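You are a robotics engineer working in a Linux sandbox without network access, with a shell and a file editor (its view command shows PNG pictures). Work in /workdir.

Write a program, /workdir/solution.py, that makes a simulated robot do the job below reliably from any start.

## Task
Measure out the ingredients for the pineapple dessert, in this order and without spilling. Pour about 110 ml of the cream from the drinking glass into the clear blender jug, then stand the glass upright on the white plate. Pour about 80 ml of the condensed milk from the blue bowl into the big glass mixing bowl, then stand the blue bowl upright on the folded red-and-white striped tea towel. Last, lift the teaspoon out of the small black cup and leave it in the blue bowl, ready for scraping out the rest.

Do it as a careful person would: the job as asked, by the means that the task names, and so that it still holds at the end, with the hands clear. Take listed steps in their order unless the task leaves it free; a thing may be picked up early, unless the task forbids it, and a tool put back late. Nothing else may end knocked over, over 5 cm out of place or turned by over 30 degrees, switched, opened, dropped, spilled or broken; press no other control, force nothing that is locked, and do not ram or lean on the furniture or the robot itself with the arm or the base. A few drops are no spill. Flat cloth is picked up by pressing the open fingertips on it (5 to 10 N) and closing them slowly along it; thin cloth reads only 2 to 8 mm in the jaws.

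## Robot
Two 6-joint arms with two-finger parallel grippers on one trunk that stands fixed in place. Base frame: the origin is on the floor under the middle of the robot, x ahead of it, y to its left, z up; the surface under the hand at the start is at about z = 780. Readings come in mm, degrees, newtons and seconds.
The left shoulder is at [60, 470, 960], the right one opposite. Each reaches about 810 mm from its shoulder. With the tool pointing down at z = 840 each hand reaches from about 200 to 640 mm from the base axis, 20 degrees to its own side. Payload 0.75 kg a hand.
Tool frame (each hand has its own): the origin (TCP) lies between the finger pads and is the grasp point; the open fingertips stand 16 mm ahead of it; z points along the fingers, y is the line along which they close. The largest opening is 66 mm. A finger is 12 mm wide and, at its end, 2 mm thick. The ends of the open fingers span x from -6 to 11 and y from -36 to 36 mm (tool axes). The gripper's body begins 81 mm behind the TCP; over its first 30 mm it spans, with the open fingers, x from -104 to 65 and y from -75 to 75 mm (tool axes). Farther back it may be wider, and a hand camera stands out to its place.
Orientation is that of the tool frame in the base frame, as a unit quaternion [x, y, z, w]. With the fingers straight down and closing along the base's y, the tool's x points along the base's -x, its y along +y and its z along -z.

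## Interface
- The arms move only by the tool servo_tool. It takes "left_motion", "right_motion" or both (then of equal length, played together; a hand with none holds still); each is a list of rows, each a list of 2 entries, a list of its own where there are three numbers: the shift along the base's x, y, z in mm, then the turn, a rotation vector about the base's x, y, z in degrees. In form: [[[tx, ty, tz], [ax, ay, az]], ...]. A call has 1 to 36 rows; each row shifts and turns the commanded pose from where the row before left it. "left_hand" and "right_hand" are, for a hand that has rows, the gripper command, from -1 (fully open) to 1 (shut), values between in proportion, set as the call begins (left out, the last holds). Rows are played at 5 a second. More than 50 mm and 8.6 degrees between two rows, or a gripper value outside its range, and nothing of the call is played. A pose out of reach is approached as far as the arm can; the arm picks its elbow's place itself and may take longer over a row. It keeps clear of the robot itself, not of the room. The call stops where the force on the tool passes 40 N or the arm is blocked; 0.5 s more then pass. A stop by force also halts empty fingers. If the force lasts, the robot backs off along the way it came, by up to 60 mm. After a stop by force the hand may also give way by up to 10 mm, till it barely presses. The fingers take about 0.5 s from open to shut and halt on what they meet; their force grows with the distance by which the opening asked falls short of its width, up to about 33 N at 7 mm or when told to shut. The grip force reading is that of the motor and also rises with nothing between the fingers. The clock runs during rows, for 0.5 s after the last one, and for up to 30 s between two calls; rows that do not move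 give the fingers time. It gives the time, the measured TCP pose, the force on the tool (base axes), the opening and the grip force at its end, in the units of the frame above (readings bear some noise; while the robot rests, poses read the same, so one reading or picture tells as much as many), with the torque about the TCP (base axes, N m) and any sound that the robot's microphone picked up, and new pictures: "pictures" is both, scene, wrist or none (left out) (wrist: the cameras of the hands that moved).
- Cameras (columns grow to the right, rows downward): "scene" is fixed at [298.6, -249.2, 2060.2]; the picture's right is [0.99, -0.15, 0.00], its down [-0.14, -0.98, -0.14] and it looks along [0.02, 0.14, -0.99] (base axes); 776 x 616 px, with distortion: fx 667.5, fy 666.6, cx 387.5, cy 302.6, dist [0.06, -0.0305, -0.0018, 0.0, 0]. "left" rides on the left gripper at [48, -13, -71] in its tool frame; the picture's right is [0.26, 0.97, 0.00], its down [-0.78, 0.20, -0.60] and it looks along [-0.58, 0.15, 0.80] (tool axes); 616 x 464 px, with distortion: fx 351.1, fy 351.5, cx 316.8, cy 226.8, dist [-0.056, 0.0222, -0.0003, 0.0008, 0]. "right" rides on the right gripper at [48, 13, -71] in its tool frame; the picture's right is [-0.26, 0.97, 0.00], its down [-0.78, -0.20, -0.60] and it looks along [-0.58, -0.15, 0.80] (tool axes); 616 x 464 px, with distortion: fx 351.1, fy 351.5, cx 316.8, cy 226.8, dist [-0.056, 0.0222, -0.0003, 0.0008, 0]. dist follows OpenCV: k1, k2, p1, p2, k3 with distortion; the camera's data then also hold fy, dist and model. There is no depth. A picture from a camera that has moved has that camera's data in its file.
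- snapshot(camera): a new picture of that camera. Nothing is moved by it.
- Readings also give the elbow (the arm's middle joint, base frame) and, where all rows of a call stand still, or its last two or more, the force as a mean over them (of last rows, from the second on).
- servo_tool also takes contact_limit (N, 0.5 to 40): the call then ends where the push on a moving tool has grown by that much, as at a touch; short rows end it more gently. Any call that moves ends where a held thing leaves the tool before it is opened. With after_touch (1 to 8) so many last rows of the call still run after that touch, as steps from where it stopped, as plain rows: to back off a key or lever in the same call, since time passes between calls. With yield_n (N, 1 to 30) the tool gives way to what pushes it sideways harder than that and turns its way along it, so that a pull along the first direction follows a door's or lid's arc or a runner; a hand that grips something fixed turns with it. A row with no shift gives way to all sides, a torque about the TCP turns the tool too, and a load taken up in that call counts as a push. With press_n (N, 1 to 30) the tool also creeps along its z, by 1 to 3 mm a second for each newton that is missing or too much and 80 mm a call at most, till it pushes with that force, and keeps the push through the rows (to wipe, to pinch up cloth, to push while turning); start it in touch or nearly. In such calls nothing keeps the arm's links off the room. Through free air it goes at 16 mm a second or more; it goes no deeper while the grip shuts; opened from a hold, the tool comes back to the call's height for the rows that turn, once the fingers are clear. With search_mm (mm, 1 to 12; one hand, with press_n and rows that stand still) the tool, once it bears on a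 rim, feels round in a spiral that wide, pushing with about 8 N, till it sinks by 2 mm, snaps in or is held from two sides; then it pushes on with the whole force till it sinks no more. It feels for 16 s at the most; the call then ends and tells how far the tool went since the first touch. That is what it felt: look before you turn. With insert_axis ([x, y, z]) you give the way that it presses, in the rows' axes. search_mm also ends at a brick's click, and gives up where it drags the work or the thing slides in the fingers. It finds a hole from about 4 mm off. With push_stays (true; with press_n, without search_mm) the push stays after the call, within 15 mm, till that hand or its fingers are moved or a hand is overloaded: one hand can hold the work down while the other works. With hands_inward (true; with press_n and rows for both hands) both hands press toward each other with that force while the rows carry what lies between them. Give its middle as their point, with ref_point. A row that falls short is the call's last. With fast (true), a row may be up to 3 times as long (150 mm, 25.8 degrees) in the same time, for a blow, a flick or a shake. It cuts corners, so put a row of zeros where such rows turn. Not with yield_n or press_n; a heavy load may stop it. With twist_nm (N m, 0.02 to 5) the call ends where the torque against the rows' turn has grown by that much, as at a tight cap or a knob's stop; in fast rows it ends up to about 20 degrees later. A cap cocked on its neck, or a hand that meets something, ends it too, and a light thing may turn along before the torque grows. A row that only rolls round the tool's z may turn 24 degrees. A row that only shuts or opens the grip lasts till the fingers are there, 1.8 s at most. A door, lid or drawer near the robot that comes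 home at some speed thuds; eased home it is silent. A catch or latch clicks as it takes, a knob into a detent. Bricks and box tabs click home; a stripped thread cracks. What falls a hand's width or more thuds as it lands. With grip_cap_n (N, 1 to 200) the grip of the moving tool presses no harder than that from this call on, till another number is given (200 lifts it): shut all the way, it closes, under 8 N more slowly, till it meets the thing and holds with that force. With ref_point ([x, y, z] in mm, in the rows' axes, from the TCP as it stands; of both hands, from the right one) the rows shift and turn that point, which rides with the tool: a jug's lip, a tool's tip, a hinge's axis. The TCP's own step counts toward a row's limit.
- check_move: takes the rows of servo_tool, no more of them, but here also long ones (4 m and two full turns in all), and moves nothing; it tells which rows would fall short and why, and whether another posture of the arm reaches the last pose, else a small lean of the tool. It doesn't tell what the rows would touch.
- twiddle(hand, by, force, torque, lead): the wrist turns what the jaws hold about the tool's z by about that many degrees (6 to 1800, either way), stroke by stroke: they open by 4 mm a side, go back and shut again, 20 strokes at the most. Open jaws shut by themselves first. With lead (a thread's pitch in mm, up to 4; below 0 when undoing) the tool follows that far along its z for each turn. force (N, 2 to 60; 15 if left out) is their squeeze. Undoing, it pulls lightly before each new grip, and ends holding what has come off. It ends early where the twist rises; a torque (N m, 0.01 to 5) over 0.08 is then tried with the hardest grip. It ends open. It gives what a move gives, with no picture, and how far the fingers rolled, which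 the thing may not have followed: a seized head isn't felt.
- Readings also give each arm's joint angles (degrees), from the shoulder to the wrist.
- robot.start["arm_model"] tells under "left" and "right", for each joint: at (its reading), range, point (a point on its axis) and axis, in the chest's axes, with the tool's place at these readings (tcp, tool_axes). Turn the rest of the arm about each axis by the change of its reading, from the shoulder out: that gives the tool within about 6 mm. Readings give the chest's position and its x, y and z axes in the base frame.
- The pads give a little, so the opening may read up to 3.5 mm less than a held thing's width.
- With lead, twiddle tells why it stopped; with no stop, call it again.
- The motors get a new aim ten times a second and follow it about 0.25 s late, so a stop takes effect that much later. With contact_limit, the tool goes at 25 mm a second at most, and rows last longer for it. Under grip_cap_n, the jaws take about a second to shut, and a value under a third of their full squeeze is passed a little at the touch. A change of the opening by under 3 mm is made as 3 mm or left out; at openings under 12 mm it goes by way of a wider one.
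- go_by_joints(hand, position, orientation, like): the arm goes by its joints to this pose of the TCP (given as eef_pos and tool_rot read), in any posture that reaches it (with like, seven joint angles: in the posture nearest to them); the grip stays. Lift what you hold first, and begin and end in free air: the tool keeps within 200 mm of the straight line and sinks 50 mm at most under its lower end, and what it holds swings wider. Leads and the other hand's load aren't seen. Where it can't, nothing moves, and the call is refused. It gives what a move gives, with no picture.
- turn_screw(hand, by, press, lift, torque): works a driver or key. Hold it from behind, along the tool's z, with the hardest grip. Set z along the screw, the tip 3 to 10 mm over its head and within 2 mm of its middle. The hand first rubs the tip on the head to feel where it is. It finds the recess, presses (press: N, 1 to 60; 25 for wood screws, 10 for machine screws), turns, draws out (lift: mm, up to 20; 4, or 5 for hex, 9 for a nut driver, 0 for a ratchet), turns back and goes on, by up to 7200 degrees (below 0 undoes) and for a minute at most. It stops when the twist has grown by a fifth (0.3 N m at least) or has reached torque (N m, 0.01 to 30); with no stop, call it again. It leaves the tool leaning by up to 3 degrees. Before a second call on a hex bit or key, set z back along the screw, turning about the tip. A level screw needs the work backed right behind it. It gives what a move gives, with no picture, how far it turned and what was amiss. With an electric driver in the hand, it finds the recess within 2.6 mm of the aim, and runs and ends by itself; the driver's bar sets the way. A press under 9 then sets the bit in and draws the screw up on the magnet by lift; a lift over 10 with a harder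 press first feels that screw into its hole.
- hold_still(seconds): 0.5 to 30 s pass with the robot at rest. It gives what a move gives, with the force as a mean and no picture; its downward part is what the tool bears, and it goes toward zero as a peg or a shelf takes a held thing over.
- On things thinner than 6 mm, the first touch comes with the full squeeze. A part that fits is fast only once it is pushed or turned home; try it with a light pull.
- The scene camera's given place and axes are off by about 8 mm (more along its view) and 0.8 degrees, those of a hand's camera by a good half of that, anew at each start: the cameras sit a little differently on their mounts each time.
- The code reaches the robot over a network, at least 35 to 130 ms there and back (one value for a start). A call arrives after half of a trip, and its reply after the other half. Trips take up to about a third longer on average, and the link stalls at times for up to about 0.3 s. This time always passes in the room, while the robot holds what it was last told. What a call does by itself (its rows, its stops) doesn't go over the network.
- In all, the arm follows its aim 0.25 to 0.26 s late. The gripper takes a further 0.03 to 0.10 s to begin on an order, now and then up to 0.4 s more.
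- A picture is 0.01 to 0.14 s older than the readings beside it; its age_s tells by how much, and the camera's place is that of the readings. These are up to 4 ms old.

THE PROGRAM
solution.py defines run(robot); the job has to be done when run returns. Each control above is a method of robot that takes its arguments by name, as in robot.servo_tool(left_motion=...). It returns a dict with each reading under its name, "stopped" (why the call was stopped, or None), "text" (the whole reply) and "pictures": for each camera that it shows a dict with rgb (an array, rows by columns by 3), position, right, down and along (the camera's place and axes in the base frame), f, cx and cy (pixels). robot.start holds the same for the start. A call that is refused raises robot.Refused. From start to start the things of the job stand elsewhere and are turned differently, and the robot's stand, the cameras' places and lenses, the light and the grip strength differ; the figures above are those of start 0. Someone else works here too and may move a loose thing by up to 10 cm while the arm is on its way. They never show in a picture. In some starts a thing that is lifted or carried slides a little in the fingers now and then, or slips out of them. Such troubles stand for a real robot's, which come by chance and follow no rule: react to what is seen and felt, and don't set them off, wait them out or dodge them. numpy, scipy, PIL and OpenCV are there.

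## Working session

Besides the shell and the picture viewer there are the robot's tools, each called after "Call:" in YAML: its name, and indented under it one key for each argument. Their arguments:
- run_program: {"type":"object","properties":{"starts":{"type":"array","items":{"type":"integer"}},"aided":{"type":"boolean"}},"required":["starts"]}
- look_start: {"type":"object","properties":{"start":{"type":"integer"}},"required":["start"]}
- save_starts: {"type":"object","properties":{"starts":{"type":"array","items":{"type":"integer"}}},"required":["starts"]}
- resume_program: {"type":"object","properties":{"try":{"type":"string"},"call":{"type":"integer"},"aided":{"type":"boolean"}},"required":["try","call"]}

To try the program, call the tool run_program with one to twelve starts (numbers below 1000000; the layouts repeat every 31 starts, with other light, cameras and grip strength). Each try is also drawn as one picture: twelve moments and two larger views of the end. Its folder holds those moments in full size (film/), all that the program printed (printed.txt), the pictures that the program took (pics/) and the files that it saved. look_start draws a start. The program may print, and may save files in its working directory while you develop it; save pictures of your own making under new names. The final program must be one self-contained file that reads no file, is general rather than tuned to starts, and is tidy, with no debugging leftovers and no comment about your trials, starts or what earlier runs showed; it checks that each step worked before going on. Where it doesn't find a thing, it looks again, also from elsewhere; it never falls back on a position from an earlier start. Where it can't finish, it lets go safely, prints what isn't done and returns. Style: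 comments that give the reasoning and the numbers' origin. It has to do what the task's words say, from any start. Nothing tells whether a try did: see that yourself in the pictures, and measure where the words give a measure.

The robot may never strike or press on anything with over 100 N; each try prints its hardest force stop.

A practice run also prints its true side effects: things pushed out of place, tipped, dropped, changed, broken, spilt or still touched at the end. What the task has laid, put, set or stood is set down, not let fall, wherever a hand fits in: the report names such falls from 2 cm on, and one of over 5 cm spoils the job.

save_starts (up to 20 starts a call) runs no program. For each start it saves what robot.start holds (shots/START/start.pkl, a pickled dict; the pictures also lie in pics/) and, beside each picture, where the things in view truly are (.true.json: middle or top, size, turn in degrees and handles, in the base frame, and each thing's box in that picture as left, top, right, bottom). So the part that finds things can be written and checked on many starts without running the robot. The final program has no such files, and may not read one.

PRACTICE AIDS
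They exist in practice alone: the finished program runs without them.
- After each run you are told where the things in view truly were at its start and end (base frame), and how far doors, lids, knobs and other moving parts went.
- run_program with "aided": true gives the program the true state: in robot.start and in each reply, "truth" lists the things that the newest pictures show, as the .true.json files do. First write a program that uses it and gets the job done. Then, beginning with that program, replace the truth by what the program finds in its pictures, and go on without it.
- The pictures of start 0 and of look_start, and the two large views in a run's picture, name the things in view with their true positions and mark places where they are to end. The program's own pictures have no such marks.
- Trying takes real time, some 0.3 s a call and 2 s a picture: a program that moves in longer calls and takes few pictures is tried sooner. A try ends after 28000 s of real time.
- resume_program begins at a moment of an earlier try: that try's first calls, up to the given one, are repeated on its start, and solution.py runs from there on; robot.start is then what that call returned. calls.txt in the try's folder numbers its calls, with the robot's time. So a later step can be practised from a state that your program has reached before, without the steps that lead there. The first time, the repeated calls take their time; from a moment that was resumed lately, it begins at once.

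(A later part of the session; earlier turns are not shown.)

```bash
cd /workdir; sed -n 1290,1705p dev/final.py
```

```text
        self.in_hand = squared(seen.V)
        hand.held = apply(self.in_hand, vessel.outline())
        return seen.level

    def check_overlap(self):
        """A vessel that has slid is put down and gripped afresh; the fingertips stand 16 mm ahead of the TCP."""
        if -apply(inv(self.in_hand), 16 * Z)[2] < self.vessel.least_overlap:
            raise Trouble(f"the {self.thing.name} has slid too far out of the fingers")

    def uncovering(self, target):
        """The nearest pose of the held vessel that leaves the fixed camera a free view of target."""
        hand, obstacles = self.hand, self.room.obstacles(self.thing)
        V, place = upright(self.held_at[:3, 3], yaw_of(self.held_at)), self.room.places[target]
        eye = np.array(self.room.robot.start["pictures"]["scene"]["position"])

        def merit_of(shift):
            T = pose(shift) @ V @ inv(self.in_hand)
            centres, radii = hand.bulk(T)
            scale = (eye[2] - place[2]) / (eye[2] - centres[:, 2])  # casts each ball down to the target's height
            free = (norm(eye + (centres - eye) * scale[:, None] - place, axis=1) - radii * scale).min() - target.radius
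            return min(merit(hand.side, [T], obstacles, hand.width, hand.held), 30, free + 10) - norm(shift) / 30

        shifts = [r * heading(a) + h * Z for r in range(90, 291, 50) for a in range(0, 360, 30) for h in (0, 70)]
        return pose(best_of(shifts, merit_of, f"uncover the {target.name}")) @ V

    def hover(self, target, plan):
        """Carry the vessel to the pose that plan() gives, and see that target is still below; returns the pose."""
        room = self.room
        # The glass is left out: it is either in the hand or on the plate, where its pattern does not show.
        room.spot(room.scene(), [thing for thing in room.places if thing not in (self.thing, GLASS)])
        for _ in range(4):
            place, goal = room.places[target], plan()
            self.carry(goal)
            hidden = room.spot(room.scene(), [target], target.in_view)
            if hidden:
                self.carry(self.uncovering(target))
                room.survey([target])
            if norm(room.places[target] - place) < 10:
                self.carry(goal)
                return goal
        raise Trouble(f"the {target.name} does not stay in place")

    # -- Pouring --

    def pouring_pose(self, yaw, tilt):
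        """The lip 5 mm short of the receiver's middle, and the vessel's lowest point 32 mm over its rim.

        That leaves 1 cm if the hand is 2 cm lower than it reads.
        """
        vessel = self.vessel
        V = turn(Z, yaw + vessel.lip) @ turn(Y, tilt) @ pose(-vessel.rim * X) @ turn(Z, -vessel.lip)
        lowest = apply(V, vessel.outline())[:, 2].min()
        return pose(self.room.places[vessel.receiver] - 5 * heading(yaw + vessel.lip) + (32 - lowest) * Z) @ V

    def plan_pouring(self):
        """The upright pose over the receiver from which the whole tilt has most margin."""
        tilts = np.linspace(0, self.vessel.tilt_keeping(self.keep) - self.lead, 6)
        yaw = self.best_yaw(lambda yaw: [self.pouring_pose(yaw, tilt) @ inv(self.in_hand) for tilt in tilts], "tilt")
        return self.pouring_pose(yaw, 0)

    def rocked(self, otherwise):
        """The tilted vessel's pose in the tool frame; otherwise, if the picture does not tell.

        Flat pads bear on the glass's tight curve along little more than a line. Its weight rocks it back about that
        line, by up to 10 degrees or 40 ml, and the rim shows how far.
        """
        vessel = self.vessel
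        if vessel.hinge is None:
            return otherwise
        camera = self.hand.look()
        poses = np.array([turn(vessel.hinge, degrees) @ self.in_hand for degrees in np.arange(-16, 6, 0.25)])
        # Whatever lies behind it, the rim is darker than what shows just inside its edge.
        inside, band = (shades_at(camera, poses, ring(vessel.rim + out))[LIGHT] for out in (-1, 0.7))
        votes = np.clip((inside - band) / 0.2, -1, 1)
        score = np.nansum(votes, 1) / max(np.isfinite(votes).sum(1).max(), 1)
        score = ndimage.gaussian_filter1d(score, 4)  # evens out its flat top
        return poses[score.argmax()] if score.max() > 0.2 else otherwise

    def tip(self, yaw, tilt):
        """Tilt about the lip, let the liquid run off and right the vessel; returns the tilt read."""
        vessel, hand = self.vessel, self.hand

        def sweep(start, end, pace, lift=0):  # pace in degrees a row
            shares = np.r_[0, eased(int(abs(end - start) / pace * np.pi / 2) + 1)]
            way = [raised(self.pouring_pose(yaw, start + (end - start) * s), lift * s) for s in shares]
            hand.trace([V @ inv(self.in_hand) for V in way], still=1)

        # Briskly while nothing can run yet, then at 5 degrees a second, and the last 2 degrees by feedback.
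        dry = min(self.brim_tilt, tilt) - 8
        self.bring(self.pouring_pose(yaw, 0), 8, 4)
        sweep(0, dry, 3)
        self.bring(self.pouring_pose(yaw, dry), 6, 4)
        sweep(dry, tilt - 2, 1)
        in_hand = self.in_hand
        for _ in range(6):
            in_hand = self.rocked(in_hand)
            V = hand.at @ in_hand
            rest = min(tilt - angle(V[:3, 2], Z), 4)  # one picture alone is not trusted for more
            if rest < 0.15:
                break
            lip, axis = pose(apply(V, vessel.rim * heading(vessel.lip))), unit(np.cross(Z, V[:3, 2]))
            shares = eased(max(3, int(rest * np.pi / 2)))
            hand.follow([lip @ turn(axis, rest * s) @ inv(lip) @ hand.at for s in shares], still=2)
        hand.wait(vessel.run_off)
        reached = angle((hand.at @ in_hand)[:3, 2], Z)
        sweep(tilt, 0, 3, lift=15)  # the joints' friction makes the hand lag low as it rises
        self.bring(self.pouring_pose(yaw, 0), 8, 4)
        return reached

    def pour(self):
        """Pour in stages, since too much cannot be taken back; each stage calibrates the tilt of the next."""
        vessel, final, extra = self.vessel, self.vessel.tilt_keeping(self.keep), 0
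        self.check_overlap()
        self.hover(vessel.receiver, self.plan_pouring)
        self.check_hold()
        # A degree is about 4 ml of cream or 9 ml of milk. The first stage stays back by the 3.5 degrees that the tilt
        # may be misread, and a later one by a quarter of the way that is left, or by what it may still be off.
        for doubt in (3.5, 1.2, 0.3, 0, 0, 0):
            if self.poured:
                break
            self.check_overlap()
            if self.room.has_moved(vessel.receiver):
                self.hover(vessel.receiver, self.plan_pouring)
            before, yaw = self.short, yaw_of(self.plan_pouring())  # it may have swivelled in the fingers
            reserve = np.clip((final - self.brim_tilt) / 4, doubt, 3.5)
            self.tipped = True
            reached = self.tip(yaw, final - reserve - self.lead + extra)
            self.hand.wait(24)  # the film on the wall looks like the pool until it has run down
            self.level = self.check_hold()
            if self.short > before + 8:  # it is put down, and read at rest
                raise Trouble(f"the level in the {self.thing.name} seems to have risen")
            self.tipped = False
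            if self.short < before - 3:
                # A lag may be a slide's and not come again, so it is made up 2 degrees at a time. More than 10
                # degrees, which arm and lip can explain, would be a misreading.
                self.lead, extra = np.clip(self.brim_tilt - reached, max(self.lead - 2, -10), 10), 0
            else:  # nothing to speak of has run, so the level tells nothing: go farther by what 8 ml take
                extra += vessel.tilt_keeping(self.keep - 8) - final

    # -- Setting down --

    def plan_standing(self, place):
        """The vessel's pose 60 mm over where it is to stand with its rim at place."""

        def poses_at(yaw):
            V = upright(place, yaw)
            return [raised(V, height) @ inv(self.in_hand) for height in (0, 60)] + self.handling(V)

        return raised(upright(place, self.best_yaw(poses_at, "set down", self.vessel.stand)), 60)

    def set_down(self, above):
        """From the pose `above` down until the vessel stands; then let go and rise along the wall."""
        hand, grip = self.hand, self.vessel.grip
        with suppress(Unseen):  # the last sighting will do, as the surface is found by touch
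            self.check_hold()
        self.bring(raised(above, -40), 8, 3)  # 20 mm short, for the readings' error
        hand.lower_until_borne(55)
        self.room.places[self.thing] = self.held_at[:3, 3]
        hand.release()
        hand.reach(hand.at @ inv(grip()) @ grip(60), 10, 12)

    def stand(self):
        vessel = self.vessel

        def plan():
            return self.plan_standing(np.r_[self.room.places[vessel.stand][:2], vessel.stand_z + vessel.height])

        self.set_down(self.hover(vessel.stand, plan))

    def on_stand(self):
        """Whether the vessel is within 35 mm of its stand's middle, which keeps all of its foot on the flat part."""
        room, stand = self.room, self.vessel.stand
        room.park(self.hand)
        camera = room.scene()
        if stand is TOWEL:
            room.places[stand] = covered_towel(camera, room.places[stand])
        else:
            camera.hide([camera.project(room.places[self.thing] + self.vessel.outline())])
            room.spot(camera, [stand], 0.3)
        return norm((room.places[self.thing] - room.places[stand])[:2]) < 35

    # -- The whole step --

    def take_stock(self):
        """Read the level of the standing vessel; the first reading sets how much is to stay in it."""
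        vessel = self.vessel
        if self.keep is None:
            self.room.survey([self.thing, vessel.receiver, vessel.stand])
            self.locate()
            self.keep = vessel.volume(self.level) - vessel.millilitres
        else:
            short, splashed = self.short, self.fell and not self.tipped
            self.inspect()
            if splashed:  # what has left the vessel in a fall is not in the receiver
                self.keep -= max(short - self.short, 0)
        self.fell = False

    def recover(self):
        """After any trouble: put the vessel back if it is still held, and clear the hand."""
        if self.hand.held is not None:
            above = self.plan_standing(self.home)
            self.carry(above)
            self.set_down(above)
        self.room.withdraw(self.hand)
        self.room.spot(self.room.scene(), [self.thing])

    def run(self):
        """Every attempt begins with a look at the standing vessel, which also checks the attempt before it."""
        vessel, troubled = self.vessel, False
        for _ in range(ATTEMPTS):
            try:
                if troubled:
                    self.recover()
                troubled = False
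                self.take_stock()
                if self.short < vessel.millilitres / 8 and self.on_stand():  # "about" is taken as within an eighth
                    print(f"Poured {vessel.millilitres - self.short:.0f} ml from the {self.thing.name}.")
                    return
                self.pick()
                if not self.poured:
                    self.pour()
                self.stand()
            except Trouble as trouble:
                print(f"Trying again: {trouble}.")
                troubled = True
                if isinstance(trouble, Dropped):  # it has landed somewhere below; the cameras tell where
                    self.fell, self.room.places[self.thing] = True, np.r_[self.held_at[:2, 3], self.thing.top]
        raise Trouble(f"too many attempts with the {self.thing.name}")


class Teaspoon:
    """Lifts the teaspoon out of the cup and leaves it in the blue bowl, with the hand that placed the bowl."""

    def __init__(self, room, bowl):
        self.room, self.bowl, self.hand = room, bowl, bowl.hand

    def find(self, left_at):
        """The spoon's pose: leaning in the cup or, if it has left the fingers over left_at, lying near there."""
        self.room.survey([CUP])
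        self.room.spot(self.room.scene(), [PAN, MIXING_BOWL, JUG])
        # In the cup it leans at 40 degrees, with its belly 16 mm beyond the middle and 51 mm below the rim.
        places = self.room.places
        leaning = [spoon_pose(places[CUP] - 16 * heading(b) - 51 * Z, b, 40) for b in range(0, 360, 4)]
        for camera in self.room.views():
            score, S = find_spoon(camera, leaning, 12, 2)
            if score < 0.6 and left_at is not None:
                # A steel rim or a white stripe would look like a handle.
                camera.hide([camera.project(places[thing] + ring(100)) for thing in (TOWEL, PAN) if thing in places])
                lying = [spoon_pose(left_at - 70 * heading(b), b, -4) for b in range(0, 360, 5)]
                score, S = find_spoon(camera, lying, 180, 3, with_head=True)
            if score >= 0.6:  # four votes in five
                return S
        raise Unseen("cannot find the teaspoon")

    def sight(self, S, reach=20):
        """The pose of the spoon expected at S, from the hand's camera."""
        camera = self.hand.look().seen_from(inv(self.hand.at))
        score, seen = find_spoon(camera, [swung(S, b) for b in range(-12, 13, 4)], reach, 1.5)
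        if score < 0.55:
            raise Unseen("cannot make out the teaspoon")
        if not is_lying(S):
            return fit_spoon(camera, seen)
        # On the worktop its height is known. Glare there can hide the handle's end, so it may move little lengthwise.
        along = apply(inv(seen), S[:3, 3])[2]
        return seen @ pose((along - np.clip(along, -reach / 4, reach / 4)) * Z)

    def pick(self, S):
        """Pinch the handle by its edges and draw the spoon out; returns its pose in the tool frame."""
        hand, lying, obstacles = self.hand, is_lying(S), self.room.obstacles()
        if lying:  # from above; the fingers stop short and then feel for the worktop, so that is no obstacle
            obstacles.remove(WORKTOP)
            grips = [
                pose(along * Z) @ turn(Z, roll) @ turn(Y, -pitch) @ turn(Z, flip) @ pose(-22 * Z)
                for along, roll, pitch, flip in product((35, 15, 55), (0, -15, 15), range(45, 136, 15), (0, 180))
            ]
        else:  # steeper than the handle to clear the mixing bowl, and rolled about it where reach is short
            angles = product(range(20, 41, 5), range(-20, 21, 10))
            grips = [pose((-2, 0, 17)) @ turn(Z, roll) @ turn(Y, -pitch) for pitch, roll in angles]
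        out = 80 * Z - 30 * S[:3, 2] * [1, 1, 0]  # up and a little back, so that the head leaves the cup's far wall

        def view(G):  # as steep as the grip: seen more nearly end-on, the handle looks like a piece of the cup's rim
            return hand.view(S @ G, apply(S, 20 * Z), 170)

        def merit_of(G):  # other things being equal, the grip that is squarest to the handle
            poses = [view(G), S @ G @ pose(-55 * Z), S @ G, pose(out) @ S @ G]
            askew = 2 * abs(G[0, 1]) + abs(G[2, 2] if lying else G[0, 2])
            return merit(hand.side, poses, obstacles, HALF_OPEN) - 10 * askew

        # The balls that stand for the fingers are about 1 cm too wide; a fallen spoon may have half of that.
        G = best_of(grips, merit_of, "grip the teaspoon", -5 if lying else 3)
        self.room.travel(hand, view(G))
        S = hand.close_in(self.sight(S, 60), lambda back: G @ pose(-back * Z), self.sight, "teaspoon")
        if lying:
            hand.lower_until_borne(35)
        in_hand = inv(hand.at) @ S
        hand.shut_on("teaspoon", apply(in_hand, SPOON))
        hand.reach(pose(out) @ hand.at, 10, 10)
        return in_hand

    def sight_bowl(self):
        """Note where the bowl stands now, and return the picture in the bowl's frame."""
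        hand, camera = self.hand, self.hand.look()
        seen = sight_vessel(MILK, camera, inv(hand.at) @ pose(self.room.places[BOWL]), hand.up, True)
        if not seen.rim_seen:
            raise Unseen("cannot make out the blue bowl")
        self.room.places[BOWL] = apply(hand.at, seen.V[:3, 3])
        return camera.seen_from(seen.V)

    def lay(self, in_hand):
        """Lay the head on the bowl's floor and the handle on its rim."""
        hand, room = self.hand, self.room

        def laid(bearing, slope):
            # The belly 3 mm over the floor and 13 mm beyond its middle; at 28 degrees the handle just clears the rim.
            return spoon_pose(room.places[BOWL] - 13 * heading(bearing) - 51 * Z, bearing, slope) @ inv(in_hand)

        def merit_of(option):  # the flatter the spoon, the less it drops; no joint should go a long way round
            # Where the bowl seems to stand higher or lower than the towel, that is the readings' error.
            T = raised(laid(*option), MILK.stand_z + MILK.height - room.places[BOWL][2])
            margin = merit(hand.side, [raised(T, 75), T, T @ pose(-50 * Z)], room.obstacles(BOWL, TOWEL), 50)
            turning = np.abs(joints(hand.side, T) - joints(hand.side, hand.at)).max()
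            beyond = max(-joint_room(hand.side, line(hand.at, raised(T, 75), 45)), 0)  # past a limit, on the way
            return margin - (option[1] - 28) - max(turning - 90, 0) / 2 - 3 * beyond

        option = None
        for _ in range(3):  # until the hand's camera finds the bowl below
            place = room.places[BOWL]
            if option is None or merit_of(option) < 10:
                option = best_of(product(range(0, 360, 10), (28, 32, 36)), merit_of, "lay down the teaspoon")
            room.carry(hand, raised(laid(*option), 75), room.obstacles())  # the head 24 mm over the rim
            self.sight_bowl()
            if norm(room.places[BOWL] - place) < 25:
                break
        for height in (40, 12):
            hand.reach(raised(laid(*option), height), 10, 4)
            with suppress(Unseen):  # close up, only a part of the rim is in the picture
                self.sight_bowl()
        hand.arrive(laid(*option), 6, 4)
        hand.release()
        hand.play([], opening=50, still=2)  # room for the handle to roll as it settles
        hand.reach(raised(hand.at @ pose(-50 * Z), 25), 10, 15)

    def in_bowl(self):
        self.room.travel(self.hand, self.bowl.view_of(self.bowl.facing(), MILK.look_from))
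        return crosses_rim(self.sight_bowl())

    def recover(self):
        """After any trouble: get clear, with the spoon if it is still held."""
        if self.hand.held is None:
            self.room.withdraw(self.hand)
        else:
            self.hand.reach(raised(self.hand.at, 40), 10, 15)
            self.room.spot(self.room.scene(), [BOWL], BOWL.in_view)

    def run(self):
        """Once the spoon has left the fingers, every attempt begins with a look whether it lies in the bowl."""
        hand, left_at, troubled = self.hand, None, False
        self.room.shun_spoon = False
        for _ in range(ATTEMPTS):
            try:
                if troubled:
                    self.recover()
                troubled = False
                if hand.held is None:
                    done = left_at is not None and self.in_bowl()
                    self.room.park(hand)
                    if done:
                        return
                    in_hand = self.pick(self.find(left_at))
                self.lay(in_hand)
                left_at = np.r_[hand.at[:2, 3], TABLE]
            except Trouble as trouble:
                print(f"Trying again: {trouble}.")
                troubled = True
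                if isinstance(trouble, Dropped):
                    left_at = np.r_[hand.at[:2, 3], TABLE]
        raise Trouble("too many attempts with the teaspoon")


def let_go(room, step):
    """Put back what is held or, failing that, set it on whatever is below; then clear the hand."""
    hand = step.hand
    with suppress(Trouble):
        step.recover()
    if hand.held is not None:
        with suppress(Trouble):
            for height in (20, -20):  # the joints' friction has to be turned round before a touch can be felt
                hand.reach(raised(hand.at, height), 6, 10)
            hand.lower_until_borne(350)  # from over the jug down to the worktop
        with suppress(Trouble):
            room.withdraw(hand)


def run(robot):
    room = Room(robot)
    milk = Portion(room, MILK)
    steps = [
        (Portion(room, CREAM), "pouring the cream into the jug and standing the glass on the plate"),
        (milk, "pouring the condensed milk into the mixing bowl and standing the blue bowl on the towel"),
        (Teaspoon(room, milk), "leaving the teaspoon in the blue bowl"),
    ]
    try:
        for hand in room.hands.values():
            room.park(hand)
        room.survey([GLASS, JUG, PLATE, BOWL, MIXING_BOWL, TOWEL, CUP])
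        room.spot(room.scene(), [PAN])
        while steps:
            steps[0][0].run()
            steps.pop(0)
        print("Done.")
    except (Trouble, robot.Refused) as trouble:
        print(f"Stopped: {trouble}.")
        with suppress(robot.Refused):
            let_go(room, steps[0][0])
        for _, description in steps:
            print(f"Not done: {description}.")
```

```bash
cd /workdir; cp dev/final.py solution.py; grep -vE "^\s*$" runs/036_start114/printed.txt | head -60; cat dev/t63.py; cat dev/t35.py; ls runs/036_start114 runs/036_start114/pics | head -80
```

```text
#4 spot blender jug [ 437.  -93. 1001.] 0.78 survey
#4 spot mixing bowl [ 765. -118.  881.] 0.61 survey
#4 spot mixing bowl [462.4 297.4 881. ] 1.00 survey
#4 spot black cup [605.4  81.9 836. ] 0.82 survey
#4 spot blue bowl [291.2  72.  859. ] 0.91 survey
#4 best grip the blue bowl 26.29 -60
#6 standing p [-53.4  15.6 187.1] ax [ 30.1  20.1 -44.5] lev 0.00 up [ 30.1  20.1 -44.5] share 1.00 0.00 516.35
#9 standing p [-33.5  12.1 141. ] ax [ 29.1  21.3 -44.5] lev 33.07 up [ 29.1  21.3 -44.5] share 1.00 0.60 146.25
#11 standing p [-35.4  14.4 136.2] ax [ 31.1  19.4 -44.1] lev 33.15 up [ 31.1  19.4 -44.1] share 1.00 0.61 145.53
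Trying again: test.
#14 best grip the blue bowl 23.48 -60
#17 standing p [-33.9  10.5 139.6] ax [ 31.   19.7 -44. ] lev 0.00 up [ 31.   19.7 -44. ] share 1.00 0.00 516.35
#20 spot black cup [602.2 100.9 836. ] 0.88 survey
#21 spot saucepan [758.8 131.6 878. ] 0.55 find
#21 spot mixing bowl [459.1 317.4 881. ] 0.30 find
#21 spot mixing bowl [459.1 316.4 881. ] 1.00 find
#21 spot blender jug [ 432.8  -74.  1001. ] 0.79 find
#22 spoon 0.16 [533.6  78.9 881. ] [-42.2 -12.1  36.8]
#22 spoon 0.91 [557.6  83.5 782.6] [ -9.9 -56.3  -4. ]
#22 best grip the teaspoon -9.57 
#25 spoon 0.88 [565.1 109.  782.6] [ -9.9 -56.3  -4. ]
#27 spoon 0.78 [566.2 109.8 781.8] [ -9.9 -56.3  -4. ]
#30 spoon 0.61 [566.4 101.2 781.3] [ -6.  -56.8  -4. ]
#35 spoon 0.80 [566.4 104.2 781.3] [ -9.9 -56.3  -4. ]
#40 spoon 0.65 [566.4 102.7 781.3] [ -9.9 -56.3  -4. ]
#45 spoon 0.62 [567.9  99.7 781.3] [ -6.  -56.8  -4. ]
#62 STOPPED stopped in row 7 (left hand): the held thing left the tool; the commanded pose is now the measured one
Trying again: the load slipped out of the left hand.
#65 left hand out of reach, approached as far as the arm can: row 7 (row 7: the arm is stretched; short by 10.0 mm and 0.0 degrees)
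#66 left hand out of reach, approached as far as the arm can: row 3 (row 3: the arm is stretched; short by 10.0 mm and 0.0 degrees)
#67 left hand out of reach, approached as far as the arm can: row 3 (row 3: the arm is stretched; short by 10.0 mm and 0.0 degrees)
#68 left hand out of reach, approached as far as the arm can: row 2 (row 2: the arm is stretched; short by 10.0 mm and 0.0 degrees)
#70 best grip the blue bowl 23.87 -60
#73 standing p [-43.2  -0.  154.9] ax [ 30.6  20.5 -43.9] lev 0.00 up [ 30.6  20.5 -43.9] share 1.00 0.00 516.35
#76 spot black cup [603.6 100.9 836. ] 0.85 survey
#77 spot saucepan [758.4 132.4 878. ] 0.55 find
#77 spot mixing bowl [445.1 334.4 881. ] 0.35 find
#77 spot mixing bowl [444.1 331.9 881. ] 1.00 find
#77 spot blender jug [ 433.4  -74.7 1001. ] 0.75 find
#78 spoon 0.22 [550.2 146.3 881. ] [-31.6  30.5  36.8]
#78 spoon 0.99 [507.4  46.3 782.6] [-32.8 -46.8  -4. ]
#78 best grip the teaspoon 1.42 
#81 spoon 1.00 [501.4  43.3 782.6] [-36.  -44.4  -4. ]
#83 spoon 1.00 [501.4  43.3 782.6] [-36.  -44.4  -4. ]
#86 spoon 1.00 [501.4  46.3 782.6] [-39.  -41.8  -4. ]
#88 spoon 1.00 [501.4  41.8 782.6] [-36.  -44.4  -4. ]
#93 spoon 1.00 [501.4  44.8 782.6] [-39.  -41.8  -4. ]
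#98 spoon 1.00 [501.4  41.8 782.6] [-36.  -44.4  -4. ]
Trying again: the fingers missed the teaspoon.
#117 best grip the blue bowl 24.18 -60
#120 standing p [-41.6  -0.1 154.7] ax [ 30.4  20.6 -44. ] lev 0.00 up [ 30.4  20.6 -44. ] share 1.00 0.00 516.35
#123 spot black cup [603.8 100.5 836. ] 0.87 survey
#124 spot saucepan [758.4 132.1 878. ] 0.55 find
#124 spot mixing bowl [446.1 333.9 881. ] 0.38 find
#124 spot mixing bowl [444.3 332.  881. ] 1.00 find
#124 spot blender jug [ 432.8  -74.  1001. ] 0.78 find
#125 spoon 0.18 [527.5 144.  881. ] [-38.8  20.6  36.8]
#125 spoon 0.97 [514.3  43.6 782.6] [-24.2 -51.8  -4. ]
#125 best grip the teaspoon 1.27 
#128 spoon 1.00 [506.8  40.6 782.6] [-27.7 -50.   -4. ]
from util import *
import util
k=sys.argv[1]
LOG,NOTES=pickle.load(open(rundir(k)+'/log.pkl','rb'))
L0,_=pickle.load(open(rundir(sys.argv[2])+'/log.pkl','rb')); st=L0[0]['reply']; M=fit_mount('left',Camera(unpic(st['pictures']['left'])),st['left_width'])
ims=[];last=None; D=[]
for i,e in enumerate(LOG):
    r=e['reply']
    if 'time_s' in r: last=r
    if r.get('stopped'): print(i+1,r['stopped'],r['left_eef_pos'],r['left_ft_force'])
    sp=[n for n in NOTES if n[0]==i+1 and n[1]=='spoon']
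    if sp and 'left' in r['pictures'] and len(ims)<6:
        T=pose(last['left_eef_pos'],Rotation.from_quat(last['left_tool_rot']).as_matrix())
        c=Camera(unpic(r['pictures']['left'])).placed(T@M); c.hide(finger_outlines(c.placed(M),last['left_width']))
        sc,p,ax=sp[0][2]; b=np.arctan2(ax[1],ax[0])*DEG; S=spoon_pose(np.zeros(3),b,-4); S[:3,3]=p
        sc,S=find_spoon(c,[swung(S,b) for b in range(-12,13,4)],30,1.5); F=fit_spoon(c,S)
        print(i+1,'tcp',T[:3,3],'S',S[:3,3],'F',F[:3,3],'dist %.0f'%norm(apply(F,30*Z)-c.T[:3,3]))
        ims.append(draw(c,[apply(F,handle_outline())],1,'#%d'%(i+1)))
sheet('s.jpg',ims,3)
from util import *
k,a,b=sys.argv[1],int(sys.argv[2]),int(sys.argv[3])
LOG,NOTES=pickle.load(open(rundir(k)+'/log.pkl','rb')); N={}
for n in NOTES: N.setdefault(n[0],[]).append(n[1:])
side=sys.argv[4]
for i in range(a,b+1):
    e=LOG[i-1]; r=e['reply']; kw=e['kw']
    m=kw.get(side+'_motion')
    s='%d %s %s'%(i,e['call'],e['where'][:50])
    if m: s+=' n=%d sum %s rot %s hand %s'%(len(m),np.sum([x[0] for x in m],0),np.sum([x[1] for x in m],0),kw.get(side+'_hand'))
    if 'time_s' in r: s+=' t=%.1f p %s F %s w %.1f g %.0f'%(r['time_s'],np.array(r[side+'_eef_pos']),np.array(r[side+'_ft_force']),r[side+'_width'],r[side+'_gripper_force'])
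    print(s,r.get('stopped') or '',[l for l in r.get('text','').split('\n') if 'sound' in l or 'heard' in l])
    for n,x in N.get(i,[]):
        if n=='held': print('     held ov %.1f'%x[2],x[0]['V'][:3,3],x[0]['V'][:3,2]*DEG,'lev %.1f'%x[0]['level'])
runs/036_start114:
calls.txt
film
film.png
log.pkl
pics
printed.txt
solution.py

runs/036_start114/pics:
313_scene.json
313_scene.png
314_scene.json
314_scene.png
316_left.json
316_left.png
319_left.json
319_left.png
321_left.json
321_left.png
327_left.json
327_left.png
331_scene.json
331_scene.png
332_scene.json
332_scene.png
333_scene.json
333_scene.png
336_left.json
336_left.png
338_left.json
338_left.png
341_left.json
341_left.png
346_left.json
346_left.png
351_left.json
351_left.png
356_left.json
356_left.png
386_left.json
386_left.png
389_scene.json
389_scene.png
390_scene.json
390_scene.png
391_scene.json
391_scene.png
394_left.json
394_left.png
396_left.json
396_left.png
399_left.json
399_left.png
401_left.json
401_left.png
406_left.json
406_left.png
411_left.json
411_left.png
434_left.json
434_left.png
437_scene.json
437_scene.png
438_scene.json
438_scene.png
439_scene.json
439_scene.png
442_left.json
442_left.png
446_left.json
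446_left.png
449_left.json
449_left.png
451_left.json
451_left.png
470_left.json
470_left.png
473_scene.json
473_scene.png
```

```bash
cd /workdir; cat dev/hooks.py; cat dev/mk_spoon.py; cut -c1-200 runs/036_start114/calls.txt | tail -n +260 | head -150
```

```text
def _wrap():
    g=globals()
    def where(n=2): return _sys._getframe(n).f_code.co_name
    sv=g['sight_vessel']
    def sight_vessel(vessel,camera,V,up,standing,levels=None):
        seen=sv(vessel,camera,V,up,standing,levels)
        if standing: log('standing',seen,vessel.volume(seen.level))
        else: log('held',seen,vessel.volume(seen.level),-apply(inv(seen.V),16*Z)[2])
        return seen
    g['sight_vessel']=sight_vessel
    bo=g['best_of']
    def best_of(options,merit_of,purpose,needed=3):
        o=bo(options,merit_of,purpose,needed); log('best',purpose,merit_of(o),o if np.ndim(o)<2 else ''); return o
    g['best_of']=best_of
    m=g['match']
    def match(camera,pattern,centre,reach,in_view):
        p,s=m(camera,pattern,centre,reach,in_view)
        if where(3)=='spot': log('spot',_sys._getframe(2).f_locals['thing'].name,p,s,where(4))
        return p,s
    g['match']=match
    fs=g['find_spoon']
    def find_spoon(*a,**k):
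        s,S=fs(*a,**k); log('spoon',s,S[:3,3],-S[:3,2]*DEG); return s,S
    g['find_spoon']=find_spoon
    tip=Portion.tip
    def tip2(s,yaw,tilt):
        log('before',s.short,'lead',s.lead); r=tip(s,yaw,tilt); s._r=(r,s.short); return r
    Portion.tip=tip2
    ch=Portion.check_hold
    def check_hold(s):
        lev=ch(s)
        if s.tipped and where()=='pour':
            sh=s.vessel.volume(lev)-s.keep; log('stage',s._r[0],'poured',s._r[1]-sh,'short',sh,'lead',s.vessel.tilt_keeping(s.vessel.volume(lev))-s._r[0])
        return lev
    Portion.check_hold=check_hold
    ts=Portion.take_stock
    def take_stock(s):
        a=None if s.keep is None else s.short; ts(s)
        if a is not None: log('RESULT',s.thing.name,s.vessel.millilitres-a,s.vessel.millilitres-s.short)
    Portion.take_stock=take_stock
_wrap()
def _wrap2():
    ro=Portion.rocked
    def rocked(s,o):
        T=ro(s,o)
        if s.vessel.hinge is not None: log('rock',step_between(s.in_hand,T)[1]@np.array(s.vessel.hinge),'tilt',angle((s.hand.at@T)[:3,2],Z),'SAME' if T is o else '')
        return T
    Portion.rocked=rocked
_wrap2()
# dev only: run the spoon step alone from a resumed moment; with "down", first put the spoon on the table
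from util import *
k,mode=sys.argv[1],sys.argv[2]
LOG,NOTES=pickle.load(open(rundir(k)+'/log.pkl','rb')); st=LOG[0]['reply']
M={s:fit_mount(s,Camera(unpic(st['pictures'][s])),st[s+'_width']).tolist() for s in('left','right')}
src=open('final.py').read()+open('src/z_dbg.py').read()+open('hooks.py').read()+f'''
_M={M!r}
def fit_mount(side,camera,width): return np.array(_M[side])
def _run(robot):
    st=dict(robot.hold_still(seconds=0.5)); p=robot.snapshot(camera='scene')['pictures']['scene']
    st['pictures']=dict(scene=p,left=p,right=p); robot.start=st
    room=Room(robot); milk=Portion(room,MILK); sp=Teaspoon(room,milk)
    BOWL.top=859; room.survey([JUG,MIXING_BOWL,CUP,BOWL]); BOWL.top=841; room.places[TOWEL]=np.r_[room.places[BOWL][:2],798]; room.correct(room.places[BOWL]*[1,1,0]-np.array({sys.argv[5]}))
    milk.inspect(); room.park(milk.hand)
    if {mode!r}=='down':
        lay=sp.lay
        def once(in_hand):
            sp.lay=lay; hand=sp.hand
            T=pose(np.r_[np.array({sys.argv[3]})-apply(hand.at@in_hand,70*Z)[:2],0])@hand.at
            hand.reach(T,12,8); hand.reach(raised(T,-40),8,8); hand.release()
            raise Dropped('test')
        sp.lay=once
    if {mode!r}=='dropped':
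        pick,find=sp.pick,sp.find
        def once(S):
            sp.pick=pick; sp.find=lambda left_at: find(np.r_[np.array({sys.argv[3]}),780.]); raise Dropped('test')
        sp.pick=once; sp.find=lambda left_at: None; wd=room.withdraw
        def w1(hand): room.withdraw=wd
        room.withdraw=w1
    try: sp.run(); print('Done.')
    except Trouble as t: print('Stopped',t)
'''
open('../solution.py','w').write(src)
260 672.4 s servo_tool
261 674.8 s servo_tool
262 676.4 s servo_tool
263 677.5 s servo_tool
264 680.5 s servo_tool
265 688.5 s servo_tool
266 692.9 s servo_tool
267 700.8 s servo_tool
268 701.9 s hold_still
269 701.9 s snapshot
270 702.0 s snapshot
271 706.5 s servo_tool
272 706.6 s snapshot
273 708.4 s servo_tool
274 709.4 s servo_tool
275 709.4 s snapshot
276 711.2 s servo_tool
277 711.2 s snapshot
278 719.9 s servo_tool
279 722.9 s servo_tool
280 724.2 s servo_tool
281 732.2 s servo_tool
282 735.1 s servo_tool
283 735.2 s snapshot
284 743.6 s servo_tool
285 746.5 s servo_tool
286 746.6 s snapshot
287 746.7 s snapshot
288 747.0 s snapshot
289 759.9 s servo_tool
290 764.3 s servo_tool
291 764.3 s snapshot
292 765.8 s servo_tool
293 765.8 s snapshot
294 767.0 s servo_tool
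295 768.0 s servo_tool
296 768.0 s snapshot
297 769.4 s servo_tool
298 770.8 s servo_tool
299 771.7 s servo_tool
300 772.7 s servo_tool
301 772.7 s snapshot
302 773.9 s servo_tool
303 774.9 s servo_tool
304 776.0 s servo_tool
305 777.0 s servo_tool
306 777.0 s snapshot
307 778.0 s servo_tool
308 779.0 s servo_tool
309 779.9 s servo_tool
310 780.9 s servo_tool
311 780.9 s snapshot
312 781.9 s servo_tool
313 782.9 s servo_tool
314 783.9 s servo_tool
315 784.8 s servo_tool
316 785.8 s servo_tool
317 786.7 s servo_tool
318 787.7 s servo_tool
319 788.6 s servo_tool
320 789.6 s servo_tool
321 790.5 s servo_tool
322 791.5 s servo_tool
323 792.5 s servo_tool
324 793.4 s servo_tool
325 794.4 s servo_tool
326 796.3 s servo_tool
327 799.9 s servo_tool
328 802.2 s servo_tool
329 803.5 s servo_tool
330 804.9 s servo_tool
331 806.8 s servo_tool
332 808.0 s servo_tool
333 809.1 s servo_tool
334 810.1 s servo_tool
335 818.1 s servo_tool
336 822.8 s servo_tool
337 830.7 s servo_tool
338 833.7 s servo_tool
339 833.7 s snapshot
340 842.2 s servo_tool
341 845.2 s servo_tool
342 845.2 s snapshot
343 845.4 s snapshot
344 845.6 s snapshot
345 859.2 s servo_tool
346 863.4 s servo_tool
347 863.4 s snapshot
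348 864.9 s servo_tool
349 865.0 s snapshot
350 866.1 s servo_tool
351 867.1 s servo_tool
352 867.2 s snapshot
353 868.5 s servo_tool
354 868.6 s snapshot
355 869.8 s servo_tool
356 870.7 s servo_tool
357 871.7 s servo_tool
358 872.6 s servo_tool
359 872.7 s snapshot
360 873.9 s servo_tool
361 874.8 s servo_tool
362 875.8 s servo_tool
363 876.8 s servo_tool
364 876.8 s snapshot
365 877.8 s servo_tool
366 878.7 s servo_tool
367 879.7 s servo_tool
368 880.6 s servo_tool
369 881.6 s servo_tool
370 882.6 s servo_tool
371 883.5 s servo_tool
372 884.5 s servo_tool
373 885.4 s servo_tool
374 886.4 s servo_tool
375 887.3 s servo_tool
376 888.3 s servo_tool
377 890.2 s servo_tool
378 891.6 s servo_tool
379 893.0 s servo_tool
380 895.9 s servo_tool
381 897.9 s servo_tool
382 905.9 s servo_tool
383 910.3 s servo_tool
384 918.2 s servo_tool
385 921.1 s servo_tool
386 921.2 s snapshot
387 929.6 s servo_tool
388 932.6 s servo_tool
389 932.6 s snapshot
390 932.7 s snapshot
391 932.9 s snapshot
392 946.2 s servo_tool
393 950.8 s servo_tool
394 950.8 s snapshot
395 952.3 s servo_tool
396 953.5 s servo_tool
397 954.4 s servo_tool
398 954.5 s snapshot
399 955.7 s servo_tool
400 956.8 s servo_tool
401 956.9 s snapshot
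402 958.2 s servo_tool
403 958.3 s snapshot
404 959.3 s servo_tool
405 960.2 s servo_tool
406 961.2 s servo_tool
407 962.1 s servo_tool
408 963.1 s servo_tool
409 964.0 s servo_tool
```

```bash
cd /workdir/dev; python3 t35.py 036_start114 44 63 left | cut -c1-230; echo; python3 t35.py 036_start114 96 114 left | cut -c1-230; tail -40 ../runs/036_start114/printed.txt | cut -c1-200
```

```text
44 servo_tool play<follow<reach<close_in<pick n=2 sum [ 0.6 -3.8  5.9] rot [-0.6 -0.5 -0.7] hand 0.0 t=780.9 p [576.4 170.5 799.5] F [-10.3   3.7   0.2] w 33.0 g 0  []
45 snapshot look<sight<close_in<pick  []
46 servo_tool play<lower_until_borne<pick n=2 sum [ 0.   0.  -2.5] rot [ 0. -0.  0.] hand None t=781.9 p [576.9 170.3 799.6] F [0.3 1.  1.8] w 33.0 g 0  []
47 servo_tool play<lower_until_borne<pick n=2 sum [ 0.   0.  -2.5] rot [ 0. -0.  0.] hand None t=782.9 p [577.1 170.1 800.1] F [-5.7  2.9  2. ] w 33.0 g 0  []
48 servo_tool play<lower_until_borne<pick n=2 sum [ 0.   0.  -2.5] rot [ 0. -0.  0.] hand None t=783.9 p [578.  169.8 800.9] F [-23.2  10.    4. ] w 33.0 g 0  []
49 servo_tool play<lower_until_borne<pick n=2 sum [ 0.   0.  -2.5] rot [ 0. -0.  0.] hand None t=784.8 p [578.4 169.6 801.3] F [-24.   10.8   5.4] w 33.0 g 0  []
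50 servo_tool play<lower_until_borne<pick n=2 sum [ 0.   0.  -2.5] rot [ 0. -0.  0.] hand None t=785.8 p [579.5 169.4 801. ] F [-16.4   6.1   7.4] w 33.0 g 0  []
51 servo_tool play<lower_until_borne<pick n=2 sum [ 0.   0.  -2.5] rot [ 0. -0.  0.] hand None t=786.7 p [580.7 168.9 800.9] F [ 3.1 -0.6  7.3] w 33.0 g 0  []
52 servo_tool play<lower_until_borne<pick n=2 sum [ 0.   0.  -2.5] rot [ 0. -0.  0.] hand None t=787.7 p [581.6 168.2 800.3] F [-7.4  2.7  8.4] w 33.0 g 0  []
53 servo_tool play<lower_until_borne<pick n=2 sum [ 0.   0.  -2.5] rot [ 0. -0.  0.] hand None t=788.6 p [582.1 167.8 799.7] F [-14.5   5.8   9.6] w 33.0 g 0  []
54 servo_tool play<lower_until_borne<pick n=2 sum [ 0.   0.  -2.5] rot [ 0. -0.  0.] hand None t=789.6 p [583.4 167.  799. ] F [ 3.  -0.8 10.6] w 33.0 g 0  []
55 servo_tool play<lower_until_borne<pick n=2 sum [ 0.   0.  -2.5] rot [ 0. -0.  0.] hand None t=790.5 p [583.7 166.5 798.6] F [ 3.8 -2.6 10.3] w 33.0 g 0  []
56 servo_tool play<lower_until_borne<pick n=2 sum [ 0.   0.  -2.5] rot [ 0. -0.  0.] hand None t=791.5 p [583.7 165.8 798.1] F [ 5.8 -2.7 13.2] w 32.8 g 0  []
57 servo_tool play<lower_until_borne<pick n=2 sum [ 0.   0.  -2.5] rot [ 0. -0.  0.] hand None t=792.5 p [583.9 165.7 798.1] F [-3.   0.2 15.9] w 32.4 g 0  []
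58 servo_tool play<lower_until_borne<pick n=2 sum [ 0.   0.  -2.5] rot [ 0. -0.  0.] hand None t=793.4 p [584.  165.7 798. ] F [-8.2  2.6 17.7] w 32.2 g 0  []
59 servo_tool play<lower_until_borne<pick n=2 sum [ 0.   0.  -2.5] rot [ 0. -0.  0.] hand None t=794.4 p [584.2 165.8 798.1] F [-13.3   6.4  19.8] w 31.9 g 0  []
60 servo_tool play<shut_on<pick n=6 sum [0. 0. 0.] rot [ 0. -0.  0.] hand 1.0 t=796.3 p [585.7 164.8 798.1] F [-15.7   7.5  18.6] w 4.2 g 33  []
61 servo_tool play<follow<reach<pick n=15 sum [ -5.2 -29.5  80. ] rot [ 0. -0.  0.] hand None t=799.9 p [573.  141.7 841.6] F [-19.5  10.2  -3.2] w 4.0 g 33  []
62 servo_tool play<follow<reach<pick n=7 sum [ 7.5 -6.4 36.5] rot [-1.9 -2.5  0.7] hand None t=802.2 p [581.3 134.6 875.7] F [-26.5  12.3  -2.2] w 0.0 g 25 stopped in row 7 (left hand): the held thing left the tool; the commanded 
63 servo_tool play<release<withdraw<recover n=3 sum [0. 0. 0.] rot [0. 0. 0.] hand 0.3939393939393939 t=803.5 p [581.3 134.6 875.6] F [ 3.5 -1.8  2.9] w 20.0 g 0  []

96 servo_tool play<follow<reach<close_in<pick n=2 sum [-1.7 -0.3 -4.1] rot [ 0.5  0.5 -0.3] hand 0.0 t=875.8 p [525.6  77.4 812.5] F [-5.6  3.7 -3.3] w 33.0 g 0  []
97 servo_tool play<follow<reach<close_in<pick n=2 sum [-1.5 -0.2 -6.6] rot [0.3 0.5 0.1] hand 0.0 t=876.8 p [526.   76.9 813.2] F [-11.5   8.5   1. ] w 33.0 g 0  []
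98 snapshot look<sight<close_in<pick  []
99 servo_tool play<lower_until_borne<pick n=2 sum [ 0.   0.  -2.5] rot [ 0.  0. -0.] hand None t=877.8 p [526.5  76.5 813.4] F [-11.2   7.3   2.6] w 33.0 g 0  []
100 servo_tool play<lower_until_borne<pick n=2 sum [ 0.   0.  -2.5] rot [ 0.  0. -0.] hand None t=878.7 p [527.1  76.2 813.6] F [-7.6  5.9  3.6] w 33.0 g 0  []
101 servo_tool play<lower_until_borne<pick n=2 sum [ 0.   0.  -2.5] rot [ 0.  0. -0.] hand None t=879.7 p [528.3  75.2 813.9] F [ 0.3 -0.8  5. ] w 33.0 g 0  []
102 servo_tool play<lower_until_borne<pick n=2 sum [ 0.   0.  -2.5] rot [ 0.  0. -0.] hand None t=880.6 p [528.7  75.3 811.8] F [-2.3  1.5  5.4] w 33.0 g 0  []
103 servo_tool play<lower_until_borne<pick n=2 sum [ 0.   0.  -2.5] rot [ 0.  0. -0.] hand None t=881.6 p [528.5  75.  810.1] F [-0.9  0.8  5.1] w 33.0 g 0  []
104 servo_tool play<lower_until_borne<pick n=2 sum [ 0.   0.  -2.5] rot [ 0.  0. -0.] hand None t=882.6 p [528.6  75.  807.6] F [-0.7 -0.1  4.3] w 33.0 g 0  []
105 servo_tool play<lower_until_borne<pick n=2 sum [ 0.   0.  -2.5] rot [ 0.  0. -0.] hand None t=883.5 p [528.9  75.1 804.9] F [-1.3  1.3  4.9] w 33.0 g 0  []
106 servo_tool play<lower_until_borne<pick n=2 sum [ 0.   0.  -2.5] rot [ 0.  0. -0.] hand None t=884.5 p [528.9  74.9 802. ] F [-0.5  1.3  4.8] w 33.0 g 0  []
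107 servo_tool play<lower_until_borne<pick n=2 sum [ 0.   0.  -2.5] rot [ 0.  0. -0.] hand None t=885.4 p [529.4  74.5 801.6] F [ 5.  -3.1  4.2] w 33.0 g 0  []
108 servo_tool play<lower_until_borne<pick n=2 sum [ 0.   0.  -2.5] rot [ 0.  0. -0.] hand None t=886.4 p [529.2  74.6 800.2] F [ 5.3 -2.4  7.2] w 33.0 g 0  []
109 servo_tool play<lower_until_borne<pick n=2 sum [ 0.   0.  -2.5] rot [ 0.  0. -0.] hand None t=887.3 p [529.4  74.5 800.2] F [ 2.3 -0.6  9.7] w 33.1 g 1  []
110 servo_tool play<lower_until_borne<pick n=2 sum [0. 0. 3.] rot [ 0.  0. -0.] hand None t=888.3 p [529.4  74.6 800.2] F [-1.   1.7  7.3] w 33.1 g 0  []
111 servo_tool play<shut_on<pick n=6 sum [0. 0. 0.] rot [ 0.  0. -0.] hand 1.0 t=890.2 p [528.   75.7 797.4] F [-17.6  13.6   3.4] w 1.3 g 33  []
112 servo_tool play<release<withdraw<recover n=3 sum [0. 0. 0.] rot [ 0.  0. -0.] hand 0.3939393939393939 t=891.6 p [528.9  74.7 798.2] F [ 5.  -3.9  6.7] w 20.2 g 0  []
113 servo_tool play<release<withdraw<recover n=3 sum [0. 0. 0.] rot [ 0.  0. -0.] hand 0.0 t=893.0 p [530.8  73.5 800.2] F [12.6 -8.   5.4] w 32.2 g 0  []
114 servo_tool play<follow<reach<withdraw<recover n=12 sum [ 0.  0. 70.] rot [ 0.  0. -0.] hand None t=895.9 p [524.   77.5 837.2] F [ 2.7 -1.4 -7.7] w 33.1 g 0  []
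#77 spot blender jug [ 433.4  -74.7 1001. ] 0.75 find
#78 spoon 0.22 [550.2 146.3 881. ] [-31.6  30.5  36.8]
#78 spoon 0.99 [507.4  46.3 782.6] [-32.8 -46.8  -4. ]
#78 best grip the teaspoon 1.42 
#81 spoon 1.00 [501.4  43.3 782.6] [-36.  -44.4  -4. ]
#83 spoon 1.00 [501.4  43.3 782.6] [-36.  -44.4  -4. ]
#86 spoon 1.00 [501.4  46.3 782.6] [-39.  -41.8  -4. ]
#88 spoon 1.00 [501.4  41.8 782.6] [-36.  -44.4  -4. ]
#93 spoon 1.00 [501.4  44.8 782.6] [-39.  -41.8  -4. ]
#98 spoon 1.00 [501.4  41.8 782.6] [-36.  -44.4  -4. ]
Trying again: the fingers missed the teaspoon.
#117 best grip the blue bowl 24.18 -60
#120 standing p [-41.6  -0.1 154.7] ax [ 30.4  20.6 -44. ] lev 0.00 up [ 30.4  20.6 -44. ] share 1.00 0.00 516.35
#123 spot black cup [603.8 100.5 836. ] 0.87 survey
#124 spot saucepan [758.4 132.1 878. ] 0.55 find
#124 spot mixing bowl [446.1 333.9 881. ] 0.38 find
#124 spot mixing bowl [444.3 332.  881. ] 1.00 find
#124 spot blender jug [ 432.8  -74.  1001. ] 0.78 find
#125 spoon 0.18 [527.5 144.  881. ] [-38.8  20.6  36.8]
#125 spoon 0.97 [514.3  43.6 782.6] [-24.2 -51.8  -4. ]
#125 best grip the teaspoon 1.27 
#128 spoon 1.00 [506.8  40.6 782.6] [-27.7 -50.   -4. ]
#132 spoon 1.00 [508.3  42.1 782.6] [-27.7 -50.   -4. ]
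#135 spoon 1.00 [506.8  40.6 782.6] [-27.7 -50.   -4. ]
#137 spoon 1.00 [508.3  40.6 782.6] [-27.7 -50.   -4. ]
Trying again: the fingers missed the teaspoon.
#152 best grip the blue bowl 24.07 -60
#155 standing p [-42.6   1.3 153.9] ax [ 30.5  20.4 -44. ] lev 0.00 up [ 30.5  20.4 -44. ] share 1.00 0.00 516.35
#158 spot black cup [603.7 100.7 836. ] 0.89 survey
#159 spot saucepan [758.4 131.7 878. ] 0.55 find
#159 spot mixing bowl [446.3 334.  881. ] 0.35 find
#159 spot mixing bowl [443.7 331.9 881. ] 1.00 find
#159 spot blender jug [ 433.4  -74.7 1001. ] 0.76 find
#160 spoon 0.14 [674.7 161.9 881. ] [33.6 28.2 36.8]
#160 spoon 0.89 [527.3  49.7 782.6] [ -5.  -56.9  -4. ]
#160 best grip the teaspoon -0.28 
#163 spoon 1.00 [515.3  39.2 782.6] [-12.9 -55.7  -4. ]
#166 spoon 0.03 [504.8  42.2 782.6] [ -1.  -57.1  -4. ]
Trying again: cannot make out the teaspoon.
Stopped too many attempts with the teaspoon
```

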